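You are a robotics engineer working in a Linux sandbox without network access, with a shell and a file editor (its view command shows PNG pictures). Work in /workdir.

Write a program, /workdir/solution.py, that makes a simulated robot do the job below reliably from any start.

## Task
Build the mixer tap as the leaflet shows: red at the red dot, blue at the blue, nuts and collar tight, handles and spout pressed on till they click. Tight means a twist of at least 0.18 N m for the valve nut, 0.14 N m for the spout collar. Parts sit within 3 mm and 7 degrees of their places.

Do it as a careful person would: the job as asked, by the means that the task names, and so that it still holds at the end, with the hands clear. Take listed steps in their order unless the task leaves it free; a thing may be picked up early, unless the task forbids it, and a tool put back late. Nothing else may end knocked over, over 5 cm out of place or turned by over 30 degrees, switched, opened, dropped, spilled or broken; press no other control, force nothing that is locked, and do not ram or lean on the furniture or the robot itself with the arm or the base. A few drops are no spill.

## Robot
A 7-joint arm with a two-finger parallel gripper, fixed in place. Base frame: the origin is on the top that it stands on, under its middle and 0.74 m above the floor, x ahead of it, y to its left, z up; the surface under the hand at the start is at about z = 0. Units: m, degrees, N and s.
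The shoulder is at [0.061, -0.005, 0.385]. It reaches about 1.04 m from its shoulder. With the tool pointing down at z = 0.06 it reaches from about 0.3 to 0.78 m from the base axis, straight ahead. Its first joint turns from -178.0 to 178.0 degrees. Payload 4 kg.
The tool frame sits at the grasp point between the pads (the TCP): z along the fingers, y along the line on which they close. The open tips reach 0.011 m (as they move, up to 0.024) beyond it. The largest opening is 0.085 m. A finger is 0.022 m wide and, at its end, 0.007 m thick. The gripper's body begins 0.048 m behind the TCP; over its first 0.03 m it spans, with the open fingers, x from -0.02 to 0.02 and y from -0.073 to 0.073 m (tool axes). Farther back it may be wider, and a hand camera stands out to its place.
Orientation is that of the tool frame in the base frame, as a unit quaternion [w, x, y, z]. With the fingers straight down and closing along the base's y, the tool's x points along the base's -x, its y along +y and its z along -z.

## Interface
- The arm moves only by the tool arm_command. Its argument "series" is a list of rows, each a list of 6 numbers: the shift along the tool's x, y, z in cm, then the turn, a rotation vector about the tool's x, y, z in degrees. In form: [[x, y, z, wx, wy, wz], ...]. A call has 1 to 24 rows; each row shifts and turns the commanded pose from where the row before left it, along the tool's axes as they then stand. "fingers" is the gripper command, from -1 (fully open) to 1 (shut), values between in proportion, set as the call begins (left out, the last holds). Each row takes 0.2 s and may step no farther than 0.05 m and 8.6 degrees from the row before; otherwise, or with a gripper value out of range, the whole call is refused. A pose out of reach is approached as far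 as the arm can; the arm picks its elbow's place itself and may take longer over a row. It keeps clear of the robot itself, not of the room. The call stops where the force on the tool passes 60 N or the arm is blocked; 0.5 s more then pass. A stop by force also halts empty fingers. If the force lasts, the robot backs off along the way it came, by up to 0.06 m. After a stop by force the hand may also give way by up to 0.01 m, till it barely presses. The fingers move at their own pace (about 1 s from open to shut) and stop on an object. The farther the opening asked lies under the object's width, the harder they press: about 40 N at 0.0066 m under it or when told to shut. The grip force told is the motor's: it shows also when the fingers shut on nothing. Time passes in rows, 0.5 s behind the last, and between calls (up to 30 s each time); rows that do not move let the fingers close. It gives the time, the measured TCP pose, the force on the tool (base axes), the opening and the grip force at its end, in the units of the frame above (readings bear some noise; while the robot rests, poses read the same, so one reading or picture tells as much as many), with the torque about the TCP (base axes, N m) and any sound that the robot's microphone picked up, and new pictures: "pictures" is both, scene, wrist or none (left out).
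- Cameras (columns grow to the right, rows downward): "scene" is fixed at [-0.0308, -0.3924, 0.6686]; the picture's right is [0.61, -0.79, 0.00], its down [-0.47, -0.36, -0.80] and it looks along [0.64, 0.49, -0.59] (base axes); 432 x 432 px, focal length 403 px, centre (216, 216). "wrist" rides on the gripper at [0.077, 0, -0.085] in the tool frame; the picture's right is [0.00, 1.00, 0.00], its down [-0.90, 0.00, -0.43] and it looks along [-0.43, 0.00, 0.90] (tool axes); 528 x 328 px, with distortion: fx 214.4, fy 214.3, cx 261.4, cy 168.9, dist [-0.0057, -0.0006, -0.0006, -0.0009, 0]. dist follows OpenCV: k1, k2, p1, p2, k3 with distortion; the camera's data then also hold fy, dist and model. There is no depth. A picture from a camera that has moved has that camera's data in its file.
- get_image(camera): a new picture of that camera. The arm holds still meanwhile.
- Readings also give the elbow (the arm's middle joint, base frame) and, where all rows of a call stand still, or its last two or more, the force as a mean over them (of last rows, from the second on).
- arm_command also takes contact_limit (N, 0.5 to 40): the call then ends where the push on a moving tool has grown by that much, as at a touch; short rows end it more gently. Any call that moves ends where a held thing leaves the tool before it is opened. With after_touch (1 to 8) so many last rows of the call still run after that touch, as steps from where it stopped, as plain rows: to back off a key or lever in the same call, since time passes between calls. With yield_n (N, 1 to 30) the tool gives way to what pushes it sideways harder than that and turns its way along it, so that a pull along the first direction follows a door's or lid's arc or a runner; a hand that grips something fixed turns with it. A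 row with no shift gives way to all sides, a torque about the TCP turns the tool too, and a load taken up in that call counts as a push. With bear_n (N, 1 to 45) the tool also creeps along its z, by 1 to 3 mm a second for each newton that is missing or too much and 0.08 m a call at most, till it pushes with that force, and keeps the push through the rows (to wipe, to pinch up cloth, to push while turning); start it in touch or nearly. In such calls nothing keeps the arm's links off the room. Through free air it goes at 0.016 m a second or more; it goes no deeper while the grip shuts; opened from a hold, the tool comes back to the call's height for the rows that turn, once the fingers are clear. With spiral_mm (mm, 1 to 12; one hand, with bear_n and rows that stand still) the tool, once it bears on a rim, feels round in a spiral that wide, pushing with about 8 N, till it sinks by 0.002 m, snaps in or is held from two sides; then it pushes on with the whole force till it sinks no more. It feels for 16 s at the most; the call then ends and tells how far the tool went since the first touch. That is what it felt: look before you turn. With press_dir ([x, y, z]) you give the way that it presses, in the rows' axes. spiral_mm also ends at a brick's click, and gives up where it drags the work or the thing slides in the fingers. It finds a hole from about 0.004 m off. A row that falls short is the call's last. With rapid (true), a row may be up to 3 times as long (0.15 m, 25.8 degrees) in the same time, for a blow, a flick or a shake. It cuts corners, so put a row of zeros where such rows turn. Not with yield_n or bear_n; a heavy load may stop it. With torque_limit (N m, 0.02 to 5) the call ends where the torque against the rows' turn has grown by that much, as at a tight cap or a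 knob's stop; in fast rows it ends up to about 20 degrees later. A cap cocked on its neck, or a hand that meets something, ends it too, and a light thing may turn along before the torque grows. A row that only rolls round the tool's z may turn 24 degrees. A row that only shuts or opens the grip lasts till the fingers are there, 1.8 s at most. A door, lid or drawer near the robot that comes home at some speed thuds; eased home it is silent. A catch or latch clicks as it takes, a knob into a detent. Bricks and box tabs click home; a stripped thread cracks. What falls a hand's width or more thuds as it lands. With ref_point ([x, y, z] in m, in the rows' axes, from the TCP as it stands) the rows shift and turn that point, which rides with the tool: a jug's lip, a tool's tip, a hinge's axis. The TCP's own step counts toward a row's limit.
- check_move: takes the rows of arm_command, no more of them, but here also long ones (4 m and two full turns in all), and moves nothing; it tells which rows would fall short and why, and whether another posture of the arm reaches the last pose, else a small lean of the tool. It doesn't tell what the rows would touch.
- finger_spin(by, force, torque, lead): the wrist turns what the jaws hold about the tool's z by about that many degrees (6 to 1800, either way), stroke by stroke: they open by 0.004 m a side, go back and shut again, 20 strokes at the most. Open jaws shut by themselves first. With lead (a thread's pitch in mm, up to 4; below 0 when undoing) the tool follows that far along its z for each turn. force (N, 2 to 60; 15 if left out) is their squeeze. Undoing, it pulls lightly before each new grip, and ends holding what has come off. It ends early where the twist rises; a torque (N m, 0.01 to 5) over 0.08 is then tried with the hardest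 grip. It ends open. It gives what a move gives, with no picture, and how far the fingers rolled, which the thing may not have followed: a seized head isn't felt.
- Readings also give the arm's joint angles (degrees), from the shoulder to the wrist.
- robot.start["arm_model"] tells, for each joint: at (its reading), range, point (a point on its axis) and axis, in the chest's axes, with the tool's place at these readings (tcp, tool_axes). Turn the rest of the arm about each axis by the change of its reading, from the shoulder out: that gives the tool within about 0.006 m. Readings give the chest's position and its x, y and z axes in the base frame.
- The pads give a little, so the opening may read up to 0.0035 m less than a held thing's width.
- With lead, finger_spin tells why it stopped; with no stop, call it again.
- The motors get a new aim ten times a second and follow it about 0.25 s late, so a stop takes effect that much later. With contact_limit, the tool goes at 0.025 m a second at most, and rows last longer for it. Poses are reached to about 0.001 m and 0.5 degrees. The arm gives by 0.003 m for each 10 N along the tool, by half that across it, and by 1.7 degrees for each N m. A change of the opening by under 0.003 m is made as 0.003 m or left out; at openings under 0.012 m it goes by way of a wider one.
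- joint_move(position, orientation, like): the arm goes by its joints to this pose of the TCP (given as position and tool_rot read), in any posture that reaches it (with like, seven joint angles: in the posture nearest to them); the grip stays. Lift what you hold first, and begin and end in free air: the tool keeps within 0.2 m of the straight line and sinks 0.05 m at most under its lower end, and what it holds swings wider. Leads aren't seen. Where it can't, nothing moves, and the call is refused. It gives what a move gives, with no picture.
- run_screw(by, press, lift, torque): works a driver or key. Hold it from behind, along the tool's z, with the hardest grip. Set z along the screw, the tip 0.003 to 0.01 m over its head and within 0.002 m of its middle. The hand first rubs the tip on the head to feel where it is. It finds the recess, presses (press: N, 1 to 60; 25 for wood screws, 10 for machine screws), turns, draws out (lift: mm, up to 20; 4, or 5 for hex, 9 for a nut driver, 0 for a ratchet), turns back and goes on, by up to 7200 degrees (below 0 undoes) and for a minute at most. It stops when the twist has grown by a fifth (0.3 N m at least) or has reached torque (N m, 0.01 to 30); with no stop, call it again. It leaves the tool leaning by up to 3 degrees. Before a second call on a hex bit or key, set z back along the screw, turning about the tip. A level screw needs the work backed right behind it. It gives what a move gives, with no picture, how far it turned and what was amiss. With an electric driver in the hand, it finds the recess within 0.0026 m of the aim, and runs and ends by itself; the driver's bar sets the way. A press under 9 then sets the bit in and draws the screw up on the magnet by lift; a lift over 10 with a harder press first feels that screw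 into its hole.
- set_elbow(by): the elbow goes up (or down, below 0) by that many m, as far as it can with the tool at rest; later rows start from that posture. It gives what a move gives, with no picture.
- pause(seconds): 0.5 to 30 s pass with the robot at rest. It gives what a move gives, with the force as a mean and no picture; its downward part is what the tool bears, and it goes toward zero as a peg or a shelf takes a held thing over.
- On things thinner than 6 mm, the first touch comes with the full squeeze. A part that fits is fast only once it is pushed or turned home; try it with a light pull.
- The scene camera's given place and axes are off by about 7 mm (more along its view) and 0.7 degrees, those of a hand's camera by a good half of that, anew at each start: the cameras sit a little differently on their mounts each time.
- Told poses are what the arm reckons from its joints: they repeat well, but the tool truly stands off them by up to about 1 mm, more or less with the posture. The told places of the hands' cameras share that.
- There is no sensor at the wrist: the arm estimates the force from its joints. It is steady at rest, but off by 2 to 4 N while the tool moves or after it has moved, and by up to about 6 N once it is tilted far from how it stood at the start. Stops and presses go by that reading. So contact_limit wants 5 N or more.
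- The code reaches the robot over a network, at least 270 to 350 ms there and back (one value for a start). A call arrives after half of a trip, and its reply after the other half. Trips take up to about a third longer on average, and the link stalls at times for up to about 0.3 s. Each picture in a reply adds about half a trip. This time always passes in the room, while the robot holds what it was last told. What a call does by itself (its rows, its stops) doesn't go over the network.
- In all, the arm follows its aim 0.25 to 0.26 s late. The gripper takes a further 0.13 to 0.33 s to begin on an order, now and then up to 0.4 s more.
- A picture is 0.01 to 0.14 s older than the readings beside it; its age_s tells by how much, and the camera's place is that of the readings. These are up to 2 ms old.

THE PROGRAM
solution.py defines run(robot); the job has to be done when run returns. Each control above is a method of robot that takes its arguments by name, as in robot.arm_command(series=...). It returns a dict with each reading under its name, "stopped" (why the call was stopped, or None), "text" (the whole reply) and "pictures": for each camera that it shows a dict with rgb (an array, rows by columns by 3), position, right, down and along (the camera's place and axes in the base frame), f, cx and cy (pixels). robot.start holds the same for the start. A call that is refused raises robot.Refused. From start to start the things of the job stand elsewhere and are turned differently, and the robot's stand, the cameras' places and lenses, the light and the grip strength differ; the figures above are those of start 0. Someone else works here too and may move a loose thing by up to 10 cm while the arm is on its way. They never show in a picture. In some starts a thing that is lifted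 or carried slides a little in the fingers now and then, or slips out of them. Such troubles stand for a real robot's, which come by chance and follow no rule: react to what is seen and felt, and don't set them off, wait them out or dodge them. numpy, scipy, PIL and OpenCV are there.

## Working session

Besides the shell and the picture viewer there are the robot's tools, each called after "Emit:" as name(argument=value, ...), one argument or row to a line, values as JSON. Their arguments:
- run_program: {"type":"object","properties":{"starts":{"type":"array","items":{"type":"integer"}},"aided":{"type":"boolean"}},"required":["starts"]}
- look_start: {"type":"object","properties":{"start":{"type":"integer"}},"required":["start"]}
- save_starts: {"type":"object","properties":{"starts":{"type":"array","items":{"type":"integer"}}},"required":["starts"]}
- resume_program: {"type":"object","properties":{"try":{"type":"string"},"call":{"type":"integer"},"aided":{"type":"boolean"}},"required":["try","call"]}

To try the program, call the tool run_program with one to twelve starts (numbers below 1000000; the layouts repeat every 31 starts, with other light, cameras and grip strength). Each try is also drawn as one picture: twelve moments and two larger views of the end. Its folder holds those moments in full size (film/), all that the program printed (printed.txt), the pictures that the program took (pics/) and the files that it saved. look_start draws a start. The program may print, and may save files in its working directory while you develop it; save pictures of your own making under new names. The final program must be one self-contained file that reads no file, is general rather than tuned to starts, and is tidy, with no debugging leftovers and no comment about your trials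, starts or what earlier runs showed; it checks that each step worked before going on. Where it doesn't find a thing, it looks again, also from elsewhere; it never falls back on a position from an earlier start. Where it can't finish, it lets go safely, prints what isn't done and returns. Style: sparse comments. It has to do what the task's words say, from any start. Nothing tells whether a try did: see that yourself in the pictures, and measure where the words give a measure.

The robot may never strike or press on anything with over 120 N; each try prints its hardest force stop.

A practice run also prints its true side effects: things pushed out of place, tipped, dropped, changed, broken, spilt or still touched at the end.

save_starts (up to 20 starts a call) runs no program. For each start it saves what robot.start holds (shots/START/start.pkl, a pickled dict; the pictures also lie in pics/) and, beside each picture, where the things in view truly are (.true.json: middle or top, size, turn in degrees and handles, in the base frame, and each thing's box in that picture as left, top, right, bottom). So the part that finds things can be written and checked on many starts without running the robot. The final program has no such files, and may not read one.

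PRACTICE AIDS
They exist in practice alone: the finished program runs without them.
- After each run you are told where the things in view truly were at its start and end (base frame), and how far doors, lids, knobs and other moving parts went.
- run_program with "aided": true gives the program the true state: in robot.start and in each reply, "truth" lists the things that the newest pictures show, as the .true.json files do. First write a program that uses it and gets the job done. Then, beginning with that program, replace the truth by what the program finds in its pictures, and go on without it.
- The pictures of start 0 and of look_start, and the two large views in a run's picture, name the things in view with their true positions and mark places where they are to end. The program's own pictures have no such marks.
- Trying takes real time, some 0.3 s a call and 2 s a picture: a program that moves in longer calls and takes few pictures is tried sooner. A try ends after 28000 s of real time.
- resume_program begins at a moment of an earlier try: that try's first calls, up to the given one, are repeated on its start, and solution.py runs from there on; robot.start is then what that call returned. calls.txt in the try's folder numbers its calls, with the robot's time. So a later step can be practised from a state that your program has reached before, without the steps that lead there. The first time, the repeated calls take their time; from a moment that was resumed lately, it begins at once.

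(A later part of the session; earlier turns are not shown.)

View /workdir/runs/003_start1/pics/000_scene.png

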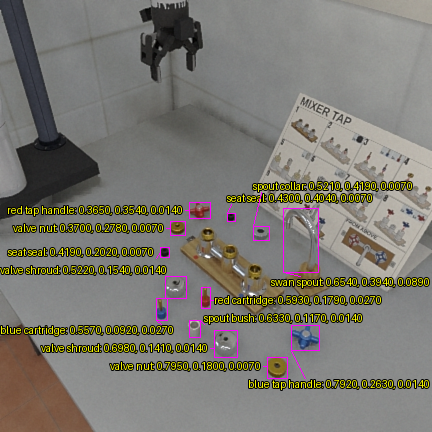

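View /workdir/tmp/wrists.png

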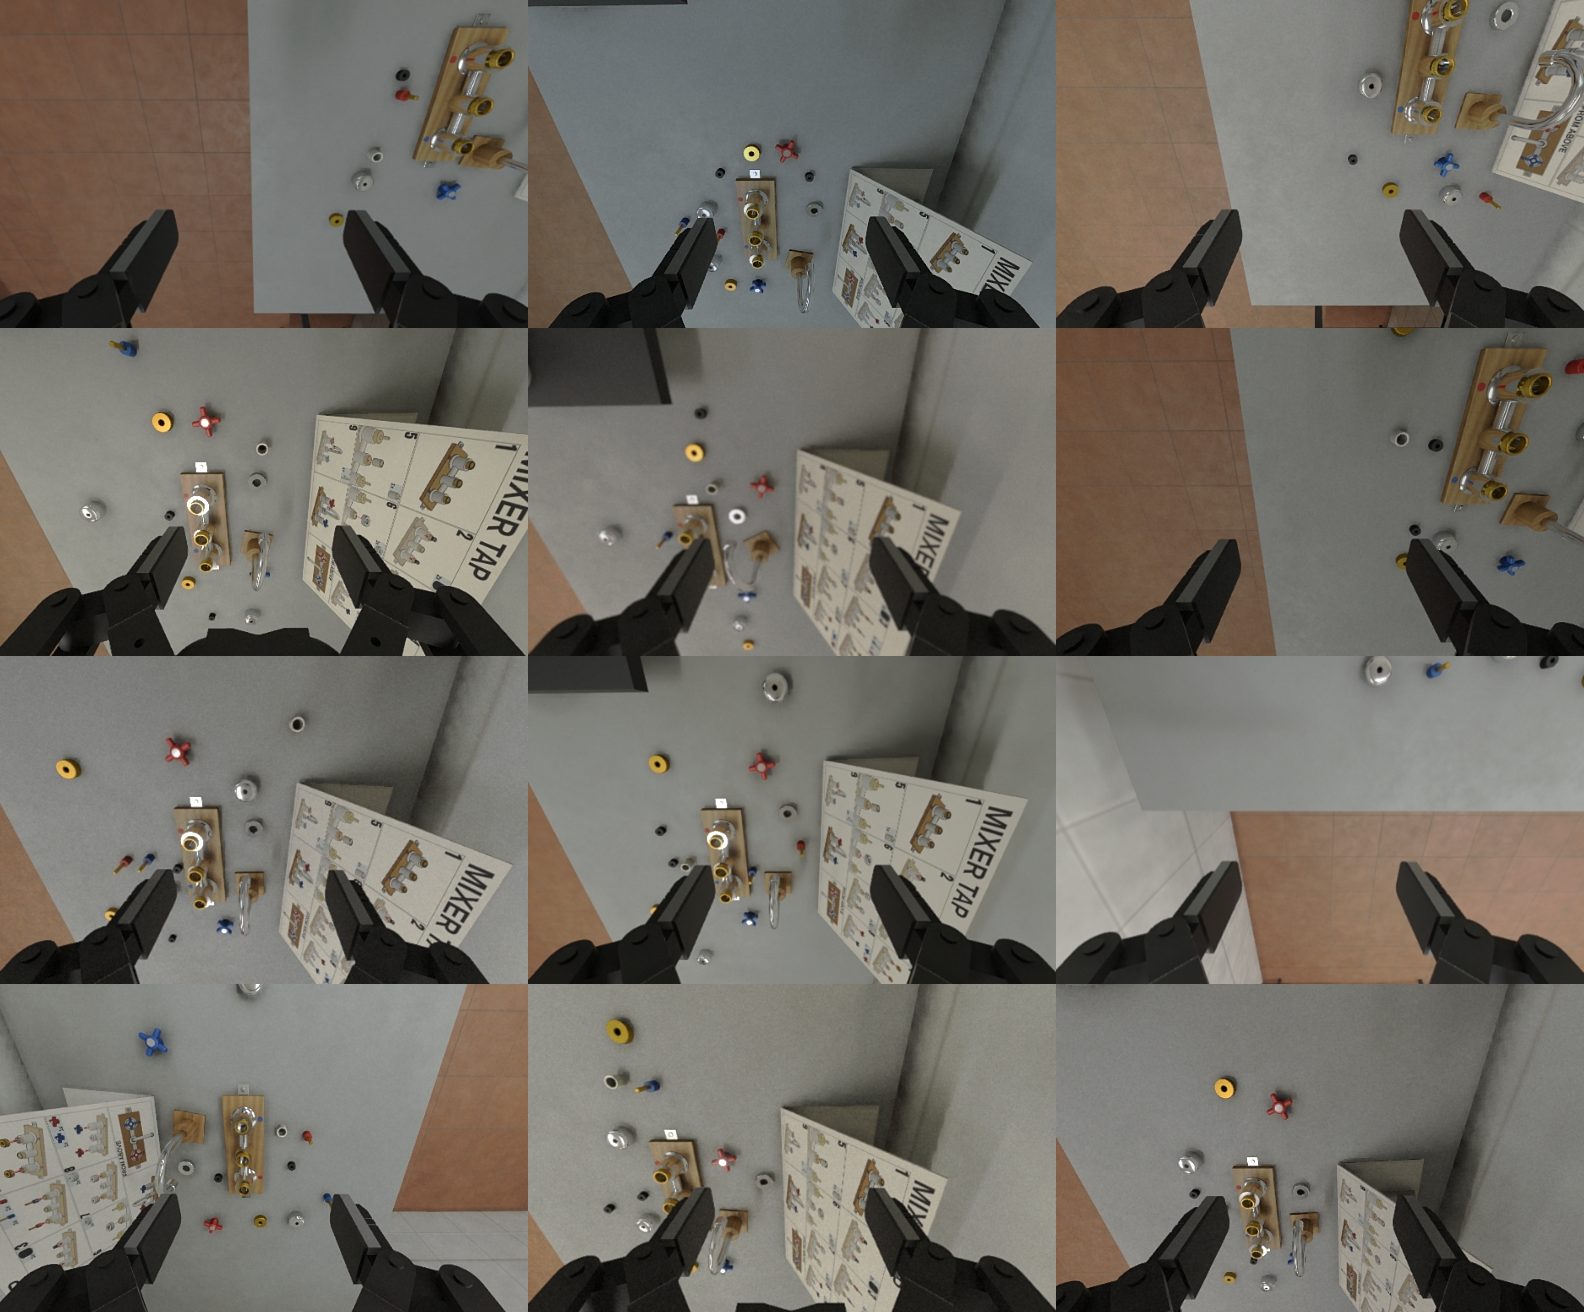

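```bash
cd /workdir && cat shots/3/pics/000_scene.true.json | python3 -c "
import json,sys
for t in json.load(sys.stdin)['things']: print(t)"; cat shots/3/pics/000_wrist.true.json | python3 -c "
import json,sys
for t in json.load(sys.stdin)['things']: print(t)"; cat shots/*/pics/*.true.json | grep -o '"name": "[a-z ]*"' | sort | uniq -c; python3 -c "
import torch" ; python3 -c "import mujoco"; which gcc g++ cc clang; python3 --version; python3 -c "
import pkgutil; print([m.name for m in pkgutil.iter_modules() if 'site-packages' in str(m.module_finder) or 'dist-packages' in str(m.module_finder)])"; lscpu | head -40
```

```text
{'name': 'seat seal', 'centre': [0.488, 0.194, 0.007], 'size': [0.02, 0.019, 0.014], 'yaw': -164.0, 'tilt': 0, 'foot_top_z': [0.0, 0.014], 'box': [197, 246, 205, 256]}
{'name': 'red cartridge', 'centre': [0.704, 0.035, 0.027], 'size': [0.02, 0.02, 0.054], 'yaw': -37.0, 'tilt': 0, 'foot_top_z': [0.0, 0.054], 'box': [148, 323, 158, 346]}
{'name': 'valve shroud', 'centre': [0.474, 0.024, 0.014], 'size': [0.044, 0.044, 0.027], 'yaw': -17.0, 'tilt': 0, 'foot_top_z': [0.0, 0.027], 'box': [116, 250, 136, 271]}
{'name': 'seat seal', 'centre': [0.842, 0.254, 0.007], 'size': [0.02, 0.019, 0.014], 'yaw': -94.0, 'tilt': 0, 'foot_top_z': [0.0, 0.014], 'box': [278, 363, 289, 376]}
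{'name': 'blue cartridge', 'centre': [0.168, 0.186, 0.027], 'size': [0.02, 0.02, 0.054], 'yaw': 17.0, 'tilt': 0, 'foot_top_z': [0.0, 0.054], 'box': [162, 157, 169, 177]}
{'name': 'valve shroud', 'centre': [0.838, 0.374, 0.014], 'size': [0.044, 0.044, 0.027], 'yaw': 97.0, 'tilt': 0, 'foot_top_z': [0.0, 0.027], 'box': [329, 338, 354, 364]}
{'name': 'spout bush', 'centre': [0.332, 0.407, 0.014], 'size': [0.022, 0.022, 0.027], 'yaw': -107.0, 'tilt': 0, 'foot_top_z': [0.0, 0.027], 'box': [260, 185, 269, 198]}
{'name': 'valve nut', 'centre': [0.284, 0.22, 0.007], 'size': [0.036, 0.036, 0.014], 'yaw': 107.0, 'tilt': 0, 'foot_top_z': [0.0, 0.014], 'box': [182, 190, 196, 202]}
{'name': 'red tap handle', 'centre': [0.283, 0.304, 0.014], 'size': [0.054, 0.054, 0.028], 'yaw': 9.0, 'tilt': 0, 'foot_top_z': [0.0, 0.028], 'box': [211, 179, 230, 195]}
{'name': 'valve nut', 'centre': [0.701, 0.204, 0.007], 'size': [0.036, 0.036, 0.014], 'yaw': -68.0, 'tilt': 0, 'foot_top_z': [0.0, 0.014], 'box': [226, 310, 244, 328]}
{'name': 'blue tap handle', 'centre': [0.662, 0.399, 0.014], 'size': [0.054, 0.054, 0.028], 'yaw': -2.0, 'tilt': 0, 'foot_top_z': [0.0, 0.028], 'box': [304, 271, 328, 292]}
{'name': 'spout collar', 'centre': [0.406, 0.396, 0.007], 'size': [0.039, 0.039, 0.014], 'yaw': 103.0, 'tilt': 0, 'foot_top_z': [0.0, 0.014], 'box': [263, 206, 279, 220]}
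{'name': 'swan spout', 'centre': [0.527, 0.401, 0.089], 'size': [0.021, 0.11, 0.164], 'yaw': -102.0, 'tilt': 1, 'foot_top_z': [0.006, 0.173], 'box': [287, 183, 304, 248]}
{'name': 'leaflet', 'centre': [0.481, 0.609, 0.133], 'size': [0.42, 0.193, 0.265], 'yaw': 1.0, 'tilt': 0, 'foot_top_z': [0.0, 0.265], 'box': [293, 77, 432, 285]}
{'name': 'spout block', 'centre': [0.573, 0.391, 0.024], 'size': [0.07, 0.07, 0.048], 'yaw': -12.0, 'tilt': 0, 'foot_top_z': [0.0, 0.048], 'box': [278, 239, 314, 272]}
{'name': 'seat seal', 'centre': [0.488, 0.194, 0.007], 'size': [0.02, 0.019, 0.014], 'yaw': -164.0, 'tilt': 0, 'foot_top_z': [0.0, 0.014], 'box': [164, 182, 175, 193]}
{'name': 'red cartridge', 'centre': [0.704, 0.035, 0.027], 'size': [0.02, 0.02, 0.054], 'yaw': -37.0, 'tilt': 0, 'foot_top_z': [0.0, 0.054]}
{'name': 'valve shroud', 'centre': [0.474, 0.024, 0.014], 'size': [0.044, 0.044, 0.027], 'yaw': -17.0, 'tilt': 0, 'foot_top_z': [0.0, 0.027], 'box': [79, 172, 107, 194]}
{'name': 'seat seal', 'centre': [0.842, 0.254, 0.007], 'size': [0.02, 0.019, 0.014], 'yaw': -94.0, 'tilt': 0, 'foot_top_z': [0.0, 0.014], 'box': [208, 285, 216, 293]}
{'name': 'blue cartridge', 'centre': [0.168, 0.186, 0.027], 'size': [0.02, 0.02, 0.054], 'yaw': 17.0, 'tilt': 0, 'foot_top_z': [0.0, 0.054], 'box': [109, 13, 137, 29]}
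{'name': 'valve shroud', 'centre': [0.838, 0.374, 0.014], 'size': [0.044, 0.044, 0.027], 'yaw': 97.0, 'tilt': 0, 'foot_top_z': [0.0, 0.027], 'box': [244, 280, 259, 297]}
{'name': 'spout bush', 'centre': [0.332, 0.407, 0.014], 'size': [0.022, 0.022, 0.027], 'yaw': -107.0, 'tilt': 0, 'foot_top_z': [0.0, 0.027], 'box': [256, 113, 268, 127]}
{'name': 'valve nut', 'centre': [0.284, 0.22, 0.007], 'size': [0.036, 0.036, 0.014], 'yaw': 107.0, 'tilt': 0, 'foot_top_z': [0.0, 0.014], 'box': [152, 84, 174, 105]}
{'name': 'red tap handle', 'centre': [0.283, 0.304, 0.014], 'size': [0.054, 0.054, 0.028], 'yaw': 9.0, 'tilt': 0, 'foot_top_z': [0.0, 0.028], 'box': [192, 78, 221, 110]}
{'name': 'valve nut', 'centre': [0.701, 0.204, 0.007], 'size': [0.036, 0.036, 0.014], 'yaw': -68.0, 'tilt': 0, 'foot_top_z': [0.0, 0.014], 'box': [181, 248, 196, 261]}
{'name': 'blue tap handle', 'centre': [0.662, 0.399, 0.014], 'size': [0.054, 0.054, 0.028], 'yaw': -2.0, 'tilt': 0, 'foot_top_z': [0.0, 0.028], 'box': [250, 244, 270, 249]}
{'name': 'spout collar', 'centre': [0.406, 0.396, 0.007], 'size': [0.039, 0.039, 0.014], 'yaw': 103.0, 'tilt': 0, 'foot_top_z': [0.0, 0.014], 'box': [248, 144, 266, 163]}
{'name': 'swan spout', 'centre': [0.527, 0.401, 0.089], 'size': [0.021, 0.11, 0.164], 'yaw': -102.0, 'tilt': 1, 'foot_top_z': [0.006, 0.173], 'box': [251, 204, 270, 264]}
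{'name': 'leaflet', 'centre': [0.481, 0.609, 0.133], 'size': [0.42, 0.193, 0.265], 'yaw': 1.0, 'tilt': 0, 'foot_top_z': [0.0, 0.265], 'box': [302, 84, 535, 341]}
{'name': 'spout block', 'centre': [0.573, 0.391, 0.024], 'size': [0.07, 0.07, 0.048], 'yaw': -12.0, 'tilt': 0, 'foot_top_z': [0.0, 0.048], 'box': [240, 202, 272, 235]}
     62 "name": "blue cartridge"
     62 "name": "blue tap handle"
     20 "name": "leaflet"
     62 "name": "red cartridge"
     62 "name": "red tap handle"
    124 "name": "seat seal"
     20 "name": "spout block"
     62 "name": "spout bush"
     62 "name": "spout collar"
     62 "name": "swan spout"
    124 "name": "valve nut"
    124 "name": "valve shroud"
Python 3.13.15
['OpenGL', 'PIL', 'absl', 'etils', 'fsspec', 'glfw', 'importlib_resources', 'mujoco', 'numpy', 'scipy', 'typing_extensions', 'zipp']Traceback (most recent call last):
  File "<string>", line 2, in <module>
    import torch
ModuleNotFoundError: No module named 'torch'
which: no gcc in (/usr/local/sbin:/usr/local/bin:/usr/sbin:/usr/bin:/sbin:/bin)
which: no g++ in (/usr/local/sbin:/usr/local/bin:/usr/sbin:/usr/bin:/sbin:/bin)
which: no cc in (/usr/local/sbin:/usr/local/bin:/usr/sbin:/usr/bin:/sbin:/bin)
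which: no clang in (/usr/local/sbin:/usr/local/bin:/usr/sbin:/usr/bin:/sbin:/bin)
bash: lscpu: command not found
```

```bash
cd /workdir && python3 -c "
import json,pickle,numpy as np
from scipy.spatial.transform import Rotation as Ro
np.set_printoptions(precision=4,suppress=True,linewidth=200)
for i in range(31):
    d=pickle.load(open(f'shots/{i}/start.pkl','rb'))
    w=d['pictures']['wrist'];s=d['pictures']['scene']
    q=d['tool_rot'];R=Ro.from_quat(q[1:]+q[:1]).as_matrix()
    print(i,R.T@(w['position']-d['position']),R.T@w['along'],R.T@w['right'],w['rgb'].shape,w['f'],w['cx'],w['cy'],w['dist'],w['model'],s['rgb'].shape,s['f'],d['width'])
for i in range(31):
    t=json.load(open(f'shots/{i}/pics/000_scene.true.json'))['things']
    print(i,[ (x['size'][0],x['size'][2]) for x in t if x['name'] in('red cartridge','valve shroud','spout bush','spout collar','swan spout','red tap handle')],[(x['centre'],x['yaw'],x['tilt']) for x in t[12:]])
"
```

```text
0 [ 0.0775 -0.0017 -0.084 ] [-0.4304 -0.0026  0.9026] [-0.0003  1.      0.0028] (328, 528, 3) 214.4 261.4 168.9 [-0.0057 -0.0006 -0.0006 -0.0009  0.    ] radial (432, 432, 3) 403.4 0.0851
1 [ 0.0776 -0.0019 -0.0838] [-0.4309 -0.0002  0.9024] [0.0013 1.     0.0009] (328, 528, 3) 214.4 261.4 168.9 [-0.0057 -0.0006 -0.0006 -0.0009  0.    ] radial (432, 432, 3) 447.7 0.0853
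2 [ 0.0777 -0.0016 -0.084 ] [-0.4323 -0.0005  0.9017] [0.0001 1.     0.0006] (328, 528, 3) 214.4 261.4 168.9 [-0.0057 -0.0006 -0.0006 -0.0009  0.    ] radial (432, 432, 3) 461.5 0.0853
3 [ 0.0775 -0.0018 -0.0841] [-0.4314 -0.001   0.9021] [-0.0011  1.      0.0005] (328, 528, 3) 214.4 261.4 168.9 [-0.0057 -0.0006 -0.0006 -0.0009  0.    ] radial (432, 432, 3) 593.5 0.0853
4 [ 0.0775 -0.002  -0.0842] [-0.4304  0.0012  0.9026] [ 0.001   1.     -0.0009] (328, 528, 3) 214.4 261.4 168.9 [-0.0057 -0.0006 -0.0006 -0.0009  0.    ] radial (432, 432, 3) 593.5 0.0853
5 [ 0.0776 -0.0019 -0.0841] [-0.4294  0.0012  0.9032] [-0.0003  1.     -0.0015] (328, 528, 3) 214.4 261.4 168.9 [-0.0057 -0.0006 -0.0006 -0.0009  0.    ] radial (432, 432, 3) 419.2 0.0851
6 [ 0.0778 -0.0018 -0.084 ] [-0.4289  0.0003  0.9033] [0.0014 1.     0.0003] (328, 528, 3) 214.4 261.4 168.9 [-0.0057 -0.0006 -0.0006 -0.0009  0.    ] radial (432, 432, 3) 431.5 0.0853
7 [ 0.0776 -0.0014 -0.0837] [-0.4307  0.0001  0.9025] [0.001  1.     0.0004] (328, 528, 3) 214.4 261.4 168.9 [-0.0057 -0.0006 -0.0006 -0.0009  0.    ] radial (432, 432, 3) 456.5 0.0852
8 [ 0.0777 -0.0018 -0.084 ] [-0.4314  0.0011  0.9022] [ 0.0022  1.     -0.0001] (328, 528, 3) 214.4 261.4 168.9 [-0.0057 -0.0006 -0.0006 -0.0009  0.    ] radial (432, 432, 3) 593.5 0.0853
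9 [ 0.0772 -0.0018 -0.0839] [-0.4297  0.0001  0.9031] [-0.0012  1.     -0.0006] (328, 528, 3) 214.4 261.4 168.9 [-0.0057 -0.0006 -0.0006 -0.0009  0.    ] radial (432, 432, 3) 486.2 0.0851
10 [ 0.0774 -0.0019 -0.0837] [-0.428  -0.0001  0.9038] [0.0006 1.     0.0004] (328, 528, 3) 214.4 261.4 168.9 [-0.0057 -0.0006 -0.0006 -0.0009  0.    ] radial (432, 432, 3) 409.6 0.0851
11 [ 0.0777 -0.0021 -0.0838] [-0.4301  0.0014  0.9028] [ 0.0025  1.     -0.0003] (328, 528, 3) 214.4 261.4 168.9 [-0.0057 -0.0006 -0.0006 -0.0009  0.    ] radial (432, 432, 3) 586.1 0.0852
12 [ 0.0775 -0.0016 -0.0842] [-0.4296  0.0009  0.903 ] [-0.     1.    -0.001] (328, 528, 3) 214.4 261.4 168.9 [-0.0057 -0.0006 -0.0006 -0.0009  0.    ] radial (432, 432, 3) 447.1 0.0853
13 [ 0.0778 -0.0017 -0.084 ] [-0.4296  0.0003  0.903 ] [ 0.      1.     -0.0004] (328, 528, 3) 214.4 261.4 168.9 [-0.0057 -0.0006 -0.0006 -0.0009  0.    ] radial (432, 432, 3) 459.4 0.0851
14 [ 0.0777 -0.0015 -0.084 ] [-0.4311 -0.0007  0.9023] [0.002  1.     0.0017] (328, 528, 3) 214.4 261.4 168.9 [-0.0057 -0.0006 -0.0006 -0.0009  0.    ] radial (432, 432, 3) 593.5 0.085
15 [ 0.0779 -0.0017 -0.0839] [-0.4312 -0.0006  0.9023] [-0.0005  1.      0.0005] (328, 528, 3) 214.4 261.4 168.9 [-0.0057 -0.0006 -0.0006 -0.0009  0.    ] radial (432, 432, 3) 468.1 0.0852
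16 [ 0.0776 -0.0017 -0.084 ] [-0.4302 -0.0005  0.9027] [0.0003 1.     0.0007] (328, 528, 3) 214.4 261.4 168.9 [-0.0057 -0.0006 -0.0006 -0.0009  0.    ] radial (432, 432, 3) 510.7 0.0853
17 [ 0.0775 -0.0019 -0.084 ] [-0.4306  0.0022  0.9026] [ 0.0029  1.     -0.0011] (328, 528, 3) 214.4 261.4 168.9 [-0.0057 -0.0006 -0.0006 -0.0009  0.    ] radial (432, 432, 3) 585.0 0.0853
18 [ 0.0777 -0.0018 -0.084 ] [-0.4317 -0.0014  0.902 ] [-0.0007  1.      0.0012] (328, 528, 3) 214.4 261.4 168.9 [-0.0057 -0.0006 -0.0006 -0.0009  0.    ] radial (432, 432, 3) 445.9 0.0853
19 [ 0.0777 -0.0017 -0.084 ] [-0.4314 -0.0019  0.9022] [0.0002 1.     0.0021] (328, 528, 3) 214.4 261.4 168.9 [-0.0057 -0.0006 -0.0006 -0.0009  0.    ] radial (432, 432, 3) 442.1 0.0853
20 [ 0.0778 -0.0014 -0.0836] [-0.432   0.0014  0.9018] [-0.0005  1.     -0.0018] (328, 528, 3) 214.4 261.4 168.9 [-0.0057 -0.0006 -0.0006 -0.0009  0.    ] radial (432, 432, 3) 426.1 0.0852
21 [ 0.0776 -0.0015 -0.084 ] [-0.4291 -0.0017  0.9033] [-0.0004  1.      0.0016] (328, 528, 3) 214.4 261.4 168.9 [-0.0057 -0.0006 -0.0006 -0.0009  0.    ] radial (432, 432, 3) 416.7 0.0851
22 [ 0.0776 -0.0018 -0.0839] [-0.4308  0.0003  0.9024] [0.0008 1.     0.0001] (328, 528, 3) 214.4 261.4 168.9 [-0.0057 -0.0006 -0.0006 -0.0009  0.    ] radial (432, 432, 3) 593.5 0.0851
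23 [ 0.0778 -0.0016 -0.084 ] [-0.4303 -0.0006  0.9027] [-0.0002  1.      0.0006] (328, 528, 3) 214.4 261.4 168.9 [-0.0057 -0.0006 -0.0006 -0.0009  0.    ] radial (432, 432, 3) 472.2 0.0851
24 [ 0.0779 -0.0014 -0.0837] [-0.4286 -0.0015  0.9035] [0.     1.     0.0016] (328, 528, 3) 214.4 261.4 168.9 [-0.0057 -0.0006 -0.0006 -0.0009  0.    ] radial (432, 432, 3) 409.0 0.0853
25 [ 0.0776 -0.0016 -0.0839] [-0.4309 -0.0008  0.9024] [-0.0018  1.      0.    ] (328, 528, 3) 214.4 261.4 168.9 [-0.0057 -0.0006 -0.0006 -0.0009  0.    ] radial (432, 432, 3) 374.8 0.0851
26 [ 0.0779 -0.0016 -0.0841] [-0.4308  0.0002  0.9025] [-0.0007  1.     -0.0004] (328, 528, 3) 214.4 261.4 168.9 [-0.0057 -0.0006 -0.0006 -0.0009  0.    ] radial (432, 432, 3) 593.5 0.0852
27 [ 0.0777 -0.0019 -0.084 ] [-0.4314  0.0013  0.9022] [ 0.0003  1.     -0.0013] (328, 528, 3) 214.4 261.4 168.9 [-0.0057 -0.0006 -0.0006 -0.0009  0.    ] radial (432, 432, 3) 412.8 0.0853
28 [ 0.0777 -0.0018 -0.0839] [-0.4295  0.0023  0.903 ] [ 0.0022  1.     -0.0013] (328, 528, 3) 214.4 261.4 168.9 [-0.0057 -0.0006 -0.0006 -0.0009  0.    ] radial (432, 432, 3) 393.2 0.0853
29 [ 0.0777 -0.002  -0.0838] [-0.43    0.0006  0.9029] [0.0017 1.     0.0001] (328, 528, 3) 214.4 261.4 168.9 [-0.0057 -0.0006 -0.0006 -0.0009  0.    ] radial (432, 432, 3) 411.0 0.0851
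30 [ 0.0777 -0.0017 -0.084 ] [-0.432  -0.0002  0.902 ] [-0.0002  1.      0.0001] (328, 528, 3) 214.4 261.4 168.9 [-0.0057 -0.0006 -0.0006 -0.0009  0.    ] radial (432, 432, 3) 414.8 0.0853
0 [(0.02, 0.054), (0.044, 0.027), (0.044, 0.027), (0.022, 0.027), (0.054, 0.028), (0.039, 0.014), (0.021, 0.164)] [([0.572, 0.34, 0.089], -98.0, 1)]
1 [(0.02, 0.054), (0.044, 0.027), (0.044, 0.027), (0.022, 0.027), (0.054, 0.028), (0.039, 0.014), (0.021, 0.164)] [([0.654, 0.394, 0.089], -103.0, 1)]
2 [(0.02, 0.054), (0.044, 0.027), (0.044, 0.027), (0.022, 0.027), (0.054, 0.028), (0.039, 0.014), (0.021, 0.164)] [([0.494, 0.404, 0.089], -93.0, 1)]
3 [(0.02, 0.054), (0.044, 0.027), (0.044, 0.027), (0.022, 0.027), (0.054, 0.028), (0.039, 0.014), (0.021, 0.164)] [([0.527, 0.401, 0.089], -102.0, 1), ([0.481, 0.609, 0.133], 1.0, 0), ([0.573, 0.391, 0.024], -12.0, 0)]
4 [(0.02, 0.054), (0.044, 0.027), (0.044, 0.027), (0.022, 0.027), (0.054, 0.028), (0.039, 0.014), (0.021, 0.164)] [([0.415, 0.308, 0.089], -62.0, 1), ([0.423, 0.512, 0.133], -1.0, 0), ([0.457, 0.33, 0.024], 28.0, 0)]
5 [(0.02, 0.054), (0.044, 0.027), (0.044, 0.027), (0.022, 0.027), (0.054, 0.028), (0.039, 0.014), (0.021, 0.164)] [([0.607, 0.31, 0.089], -94.0, 1)]
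6 [(0.02, 0.054), (0.044, 0.027), (0.044, 0.027), (0.022, 0.027), (0.054, 0.028), (0.039, 0.014), (0.021, 0.164)] [([0.587, 0.384, 0.089], -88.0, 1), ([0.597, 0.568, 0.133], -3.0, 0), ([0.634, 0.385, 0.024], 2.0, 0)]
7 [(0.02, 0.054), (0.044, 0.027), (0.044, 0.027), (0.022, 0.027), (0.054, 0.028), (0.039, 0.014), (0.021, 0.164)] [([0.498, 0.4, 0.089], -90.0, 1), ([0.44, 0.601, 0.133], 2.0, 0)]
8 [(0.02, 0.054), (0.044, 0.027), (0.044, 0.027), (0.022, 0.027), (0.054, 0.028), (0.039, 0.014), (0.021, 0.164)] [([0.062, 0.656, 0.089], 30.0, 1)]
9 [(0.02, 0.054), (0.044, 0.027), (0.044, 0.027), (0.022, 0.027), (0.054, 0.028), (0.039, 0.014), (0.021, 0.164)] [([0.583, 0.085, 0.089], 80.0, 1), ([0.537, 0.094, 0.024], 170.0, 0)]
10 [(0.02, 0.054), (0.044, 0.027), (0.044, 0.027), (0.022, 0.027), (0.054, 0.028), (0.039, 0.014), (0.021, 0.164)] [([0.609, 0.289, 0.089], -96.0, 1), ([0.574, 0.507, 0.133], 1.0, 0)]
11 [(0.02, 0.054), (0.044, 0.027), (0.044, 0.027), (0.022, 0.027), (0.054, 0.028), (0.039, 0.014), (0.021, 0.164)] [([0.557, 0.337, 0.089], -86.0, 1)]
12 [(0.02, 0.054), (0.044, 0.027), (0.044, 0.027), (0.022, 0.027), (0.054, 0.028), (0.039, 0.014), (0.021, 0.164)] [([0.422, 0.383, 0.089], -20.0, 1), ([0.264, 0.531, 0.133], 42.0, 0), ([0.438, 0.427, 0.024], 70.0, 0)]
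13 [(0.02, 0.054), (0.044, 0.027), (0.044, 0.027), (0.022, 0.027), (0.054, 0.028), (0.039, 0.014), (0.021, 0.164)] [([0.248, 0.353, 0.089], 130.0, 1), ([0.433, 0.247, 0.133], -134.0, 0), ([0.212, 0.322, 0.024], -140.0, 0)]
14 [(0.02, 0.054), (0.044, 0.027), (0.044, 0.027), (0.022, 0.027), (0.054, 0.028), (0.039, 0.014), (0.021, 0.164)] [([0.525, 0.356, 0.089], -91.0, 1)]
15 [(0.02, 0.054), (0.044, 0.027), (0.044, 0.027), (0.022, 0.027), (0.054, 0.028), (0.039, 0.014), (0.021, 0.164)] [([0.534, -0.052, 0.089], 141.0, 1)]
16 [(0.02, 0.054), (0.044, 0.027), (0.044, 0.027), (0.022, 0.027), (0.054, 0.028), (0.039, 0.014), (0.021, 0.164)] [([0.526, 0.42, 0.089], -95.0, 1)]
17 [(0.02, 0.054), (0.044, 0.027), (0.044, 0.027), (0.022, 0.027), (0.054, 0.028), (0.039, 0.014), (0.021, 0.164)] [([0.576, -0.019, 0.089], -115.0, 1)]
18 [(0.02, 0.054), (0.044, 0.027), (0.044, 0.027), (0.022, 0.027), (0.054, 0.028), (0.039, 0.014), (0.021, 0.164)] [([0.611, 0.347, 0.089], -88.0, 1)]
19 [(0.02, 0.054), (0.044, 0.027), (0.044, 0.027), (0.022, 0.027), (0.054, 0.028), (0.039, 0.014), (0.021, 0.164)] [([0.57, 0.399, 0.089], -64.0, 1)]
20 [(0.02, 0.054), (0.044, 0.027), (0.044, 0.027), (0.022, 0.027), (0.054, 0.028), (0.039, 0.014), (0.021, 0.164)] [([0.392, -0.53, 0.089], 171.0, 1), ([0.564, -0.41, 0.133], -91.0, 0), ([0.385, -0.576, 0.024], -99.0, 0)]
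21 [(0.02, 0.054), (0.044, 0.027), (0.044, 0.027), (0.022, 0.027), (0.054, 0.028), (0.039, 0.014), (0.021, 0.164)] [([0.542, 0.117, 0.089], 143.0, 1)]
22 [(0.02, 0.054), (0.044, 0.027), (0.044, 0.027), (0.022, 0.027), (0.054, 0.028), (0.039, 0.014), (0.021, 0.164)] [([0.678, 0.35, 0.089], -78.0, 1)]
23 [(0.02, 0.054), (0.044, 0.027), (0.044, 0.027), (0.022, 0.027), (0.054, 0.028), (0.039, 0.014), (0.021, 0.164)] [([0.499, 0.329, 0.089], -76.0, 1)]
24 [(0.02, 0.054), (0.044, 0.027), (0.044, 0.027), (0.022, 0.027), (0.054, 0.028), (0.039, 0.014), (0.021, 0.164)] [([0.502, 0.347, 0.089], -100.0, 1), ([0.55, 0.518, 0.133], 3.0, 0)]
25 [(0.02, 0.054), (0.044, 0.027), (0.044, 0.027), (0.022, 0.027), (0.054, 0.028), (0.039, 0.014), (0.021, 0.164)] [([0.506, 0.377, 0.089], -72.0, 1)]
26 [(0.02, 0.054), (0.044, 0.027), (0.044, 0.027), (0.022, 0.027), (0.054, 0.028), (0.039, 0.014), (0.021, 0.164)] [([0.646, 0.283, 0.089], -76.0, 1)]
27 [(0.02, 0.054), (0.044, 0.027), (0.044, 0.027), (0.022, 0.027), (0.054, 0.028), (0.039, 0.014), (0.021, 0.164)] [([0.522, 0.323, 0.089], -71.0, 1), ([0.567, 0.338, 0.024], 19.0, 0)]
28 [(0.02, 0.054), (0.044, 0.027), (0.044, 0.027), (0.022, 0.027), (0.054, 0.028), (0.039, 0.014), (0.021, 0.164)] [([0.643, 0.378, 0.089], -118.0, 1)]
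29 [(0.02, 0.054), (0.044, 0.027), (0.044, 0.027), (0.022, 0.027), (0.054, 0.028), (0.039, 0.014), (0.021, 0.164)] [([0.381, 0.391, 0.089], -66.0, 1), ([0.214, 0.461, 0.133], 44.0, 0), ([0.424, 0.41, 0.024], 24.0, 0)]
30 [(0.02, 0.054), (0.044, 0.027), (0.044, 0.027), (0.022, 0.027), (0.054, 0.028), (0.039, 0.014), (0.021, 0.164)] [([0.221, 0.289, 0.089], -65.0, 1), ([0.264, 0.308, 0.024], 25.0, 0)]
```

```bash
mkdir -p /workdir/dev && cd /workdir && cat > dev/explib.py <<'EOF'
import numpy as np, cv2, pickle, json
from scipy.spatial.transform import Rotation as Ro
np.set_printoptions(precision=4,suppress=True,linewidth=200)
def q2R(q): return Ro.from_quat([q[1],q[2],q[3],q[0]]).as_matrix()
def R2q(R):
    q=Ro.from_matrix(R).as_quat(); return [float(q[3]),float(q[0]),float(q[1]),float(q[2])]
def Rz(a): return Ro.from_euler('z',a,degrees=True).as_matrix()
DOWN=np.diag([-1.,1.,-1.])
def down(a): return Rz(a)@DOWN
CAMP=np.array([0.0777,-0.0018,-0.084])
CAMR=np.array([[0,1,0],[-0.9026,0,-0.4305],[-0.4305,0,0.9026]]).T
class Arm:
    def __init__(s,robot):
        s.r=robot; s.take(robot.start)
    def take(s,d):
        s.d=d; s.p=np.array(d['position']); s.R=q2R(d['tool_rot']); return d
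    def rows(s,p,R,step=0.045,ang=8):
        p=np.array(p,float)
        rv=Ro.from_matrix(s.R.T@R).as_rotvec()
        n=int(max(1,np.ceil(np.linalg.norm(p-s.p)/step),np.ceil(np.degrees(np.linalg.norm(rv))/ang)))
        out=[];Rc=s.R.copy();dR=Ro.from_rotvec(rv/n).as_matrix()
        for i in range(n):
            out.append([float(x) for x in np.r_[Rc.T@(p-s.p)/n*100,np.degrees(rv)/n]]);Rc=Rc@dR
        return out
    def go(s,p,R=None,step=0.045,**kw):
        if R is None:R=s.R
        rows=s.rows(p,R,step)
        while rows:
            d=s.take(s.r.arm_command(series=rows[:24],**kw));rows=rows[24:]
            if d['stopped']: print('stopped',d['stopped']);break
        return d
    def grip(s,w):
        return s.take(s.r.arm_command(series=[[0]*6],fingers=float(np.clip(1-2*w/0.085,-1,1))))
    def look(s,c,along,right):
        along=np.array(along,float);along/=np.linalg.norm(along)
        right=np.array(right,float);right-=along*(right@along);right/=np.linalg.norm(right)
        R=np.c_[right,np.cross(along,right),along]@CAMR.T
        U,_,V=np.linalg.svd(R);R=U@V
        return np.array(c)-R@CAMP,R
EOF
cat dev/explib.py - > solution.py <<'EOF'
def run(robot):
    a=Arm(robot)
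    print(robot.start.keys()); print(robot.start.get('truth'))
    n=np.array([0,-0.82,0.57]);up=np.array([0,0.57,0.82])
    c0=np.array([0.481,0.605,0.133])
    first=True
    for dist,u,v in [(0.28,0,0.02)]+[(0.145,u,v) for v in (0.085,0,-0.075) for u in (-0.15,-0.05,0.05,0.15)]:
        c=c0+n*dist+np.array([u,0,0])+up*v
        p,R=a.look(c,-n-0.25*up,[1,0,0])
        if first:
            a.go([0.4,0.3,0.36]); d=a.take(robot.joint_move(position=list(p),orientation=R2q(R)));first=False
            print(d['text'])
        else: d=a.go(p,R)
        print(p,a.p,d['joint angles'])
        d=robot.get_image(camera='wrist')
    print(d.keys(),d['text'])
EOF
```

```text
(no output)
```

Emit:
run_program(
  starts=[3],
  aided=true,
)

```text
start 3: the program ran to its end; ended at 33 s after 27 calls; force stops 0; side effects: spout block was pushed out of place; picture: runs/004_start3/film.png
truly, at the start (base frame, m): seat seal middle [0.488, 0.194, 0.007], turned -164.0 degrees; red cartridge middle [0.704, 0.035, 0.027], turned -37.0 degrees; valve shroud middle [0.474, 0.024, 0.014], turned -17.0 degrees; seat seal middle [0.842, 0.254, 0.007], turned -94.0 degrees; blue cartridge middle [0.168, 0.186, 0.027], turned 17.0 degrees; valve shroud middle [0.838, 0.374, 0.014], turned 97.0 degrees; spout bush middle [0.332, 0.407, 0.014], turned -107.0 degrees; valve nut middle [0.284, 0.22, 0.007], turned 107.0 degrees; red tap handle middle [0.283, 0.304, 0.014], turned 9.0 degrees; valve nut middle [0.701, 0.204, 0.007], turned -68.0 degrees; blue tap handle middle [0.662, 0.399, 0.014], turned -2.0 degrees; spout collar middle [0.406, 0.396, 0.007], turned 103.0 degrees; swan spout middle [0.527, 0.401, 0.089], turned -102.0 degrees; leaflet middle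 [0.481, 0.609, 0.133], turned 1.0 degrees; spout block middle [0.573, 0.391, 0.024], turned -12.0 degrees
truly, at the end (base frame, m): seat seal middle [0.488, 0.194, 0.007], turned -164.0 degrees; red cartridge middle [0.704, 0.035, 0.027], turned -37.0 degrees; valve shroud middle [0.474, 0.024, 0.014], turned -17.0 degrees; seat seal middle [0.842, 0.254, 0.007], turned -94.0 degrees; valve shroud middle [0.838, 0.374, 0.014], turned 97.0 degrees; spout bush middle [0.332, 0.407, 0.014], turned -107.0 degrees; red tap handle middle [0.283, 0.304, 0.014], turned 9.0 degrees; valve nut middle [0.701, 0.204, 0.007], turned -68.0 degrees; blue tap handle middle [0.793, 0.358, 0.014], turned -11.0 degrees; spout collar middle [0.406, 0.396, 0.007], turned 103.0 degrees; swan spout middle [0.703, 0.386, 0.089], turned -130.0 degrees; spout block middle [0.738, 0.355, 0.024], turned -29.0 degrees; leaflet middle [0.481, 0.609, 0.133], turned 1.0 degrees
.0, 0.028]}, {'name': 'valve nut', 'centre': [0.701, 0.204, 0.007], 'size': [0.036, 0.036, 0.014], 'yaw': -68.0, 'tilt': 0, 'foot_top_z': [0.0, 0.014]}, {'name': 'blue tap handle', 'centre': [0.662, 0.399, 0.014], 'size': [0.054, 0.054, 0.028], 'yaw': -2.0, 'tilt': 0, 'foot_top_z': [0.0, 0.028]}, {'name': 'spout collar', 'centre': [0.406, 0.396, 0.007], 'size': [0.039, 0.039, 0.014], 'yaw': 103.0, 'tilt': 0, 'foot_top_z': [0.0, 0.014]}, {'name': 'swan spout', 'centre': [0.527, 0.401, 0.089], 'size': [0.021, 0.11, 0.164], 'yaw': -102.0, 'tilt': 1, 'foot_top_z': [0.006, 0.173]}, {'name': 'leaflet', 'centre': [0.481, 0.609, 0.133], 'size': [0.42, 0.193, 0.265], 'yaw': 1.0, 'tilt': 0, 'foot_top_z': [0.0, 0.265]}, {'name': 'spout block', 'centre': [0.573, 0.391, 0.024], 'size': [0.07, 0.07, 0.048], 'yaw': -12.0, 'tilt': 0,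 'foot_top_z': [0.0, 0.048]}]
t: 5.7
position: [0.4832, 0.4329, 0.2045]
tool_rot: [-0.388, 0.591, 0.59, 0.39]
force: [-1.4, -0.2, -1.4]
ft_torque: [0.18, -0.2, -0.28]
width: 0.0853
grasp_force: 0.1
joint angles: [-17.4, 79.7, -63.9, 104.4, -41.1, 7.2, 129.6]
elbow: [0.4511, -0.1318, 0.466]
chest position: [0.0001, -0.0001, 0.3848]
chest axes: [[1.0, 0.0, 0.0], [0.0, 1.0, 0.0], [0.0, 0.0, 1.0]]
[0.4828 0.4331 0.2044] [0.4832 0.4329 0.2045] [-17.4, 79.7, -63.9, 104.4, -41.1, 7.2, 129.6]
[0.3328 0.5809 0.1807] [0.3316 0.5813 0.1807] [3.8, 101.4, -83.0, 112.3, -28.3, -33.7, 125.4]
[0.4328 0.5809 0.1807] [0.433  0.5801 0.1806] [0.7, 91.2, -73.9, 97.6, -40.6, -11.1, 131.2]
[0.5328 0.5809 0.1807] [0.5333 0.5812 0.1798] [5.1, 81.2, -56.8, 79.1, -44.2, 13.9, 122.9]
[0.6328 0.5809 0.1807] [0.6319 0.5797 0.1809] [11.7, 80.3, -42.4, 56.1, -42.5, 33.9, 110.6]
[0.3328 0.5324 0.111 ] [0.3335 0.5323 0.1116] [-5.0, 113.2, -79.3, 115.0, -23.7, -32.5, 134.8]
[0.4328 0.5324 0.111 ] [0.4327 0.5331 0.1099] [-5.9, 100.7, -71.6, 99.6, -35.0, -10.0, 136.8]
[0.5328 0.5324 0.111 ] [0.5329 0.5327 0.1099] [-1.4, 90.1, -58.5, 81.3, -38.6, 13.1, 128.5]
[0.6328 0.5324 0.111 ] [0.6326 0.5321 0.112 ] [5.9, 87.4, -45.8, 57.9, -38.7, 33.8, 117.1]
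[0.3328 0.4897 0.0495] [0.3339 0.4909 0.0484] [-14.2, 121.9, -73.4, 114.1, -22.6, -27.6, 145.3]
[0.4328 0.4897 0.0495] [0.432  0.4896 0.048 ] [-12.0, 107.1, -66.9, 99.1, -29.9, -5.9, 140.0]
[0.5328 0.4897 0.0495] [0.5337 0.4895 0.0506] [-6.9, 97.9, -58.7, 81.0, -32.1, 14.3, 131.7]
[0.6328 0.4897 0.0495] [0.6314 0.4902 0.0483] [1.3, 94.7, -48.3, 56.9, -33.4, 34.9, 121.0]
dict_keys(['stopped', 'text', 'taken', 'truth', 'pictures']) taken
```

```bash
cd /workdir && ls runs/004_start3 runs/004_start3/pics runs/004_start3/film | head -80; head -5 runs/004_start3/calls.txt | cut -c1-300; python3 -c "
import cv2,glob,numpy as np
fs=sorted(glob.glob('runs/004_start3/pics/*wrist.png'))
ims=[cv2.imread(f) for f in fs]
cv2.imwrite('tmp/a.png',cv2.resize(ims[-13],None,fx=3,fy=3,interpolation=cv2.INTER_CUBIC))
ims=ims[-12:]
cv2.imwrite('tmp/b.png',np.vstack([np.hstack(ims[r*4:r*4+4]) for r in range(3)]))
"
```

```text
runs/004_start3:
calls.txt
film
film.png
pics
printed.txt
solution.py

runs/004_start3/film:
00_0s.png
01_6s.png
02_6s.png
03_12s.png
04_12s.png
05_17s.png
06_17s.png
07_23s.png
08_23s.png
09_28s.png
10_28s.png
11_33s.png

runs/004_start3/pics:
000_scene.json
000_scene.png
000_wrist.json
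000_wrist.png
004_wrist.json
004_wrist.png
006_wrist.json
006_wrist.png
008_wrist.json
008_wrist.png
011_wrist.json
011_wrist.png
013_wrist.json
013_wrist.png
015_wrist.json
015_wrist.png
018_wrist.json
018_wrist.png
020_wrist.json
020_wrist.png
023_wrist.json
023_wrist.png
025_wrist.json
025_wrist.png
027_wrist.json
027_wrist.png
030_wrist.json
030_wrist.png
032_wrist.json
032_wrist.png
1 1.5 s arm_command
2 5.7 s joint_move
3 6.0 s get_image
4 8.1 s arm_command
5 8.4 s get_image
```

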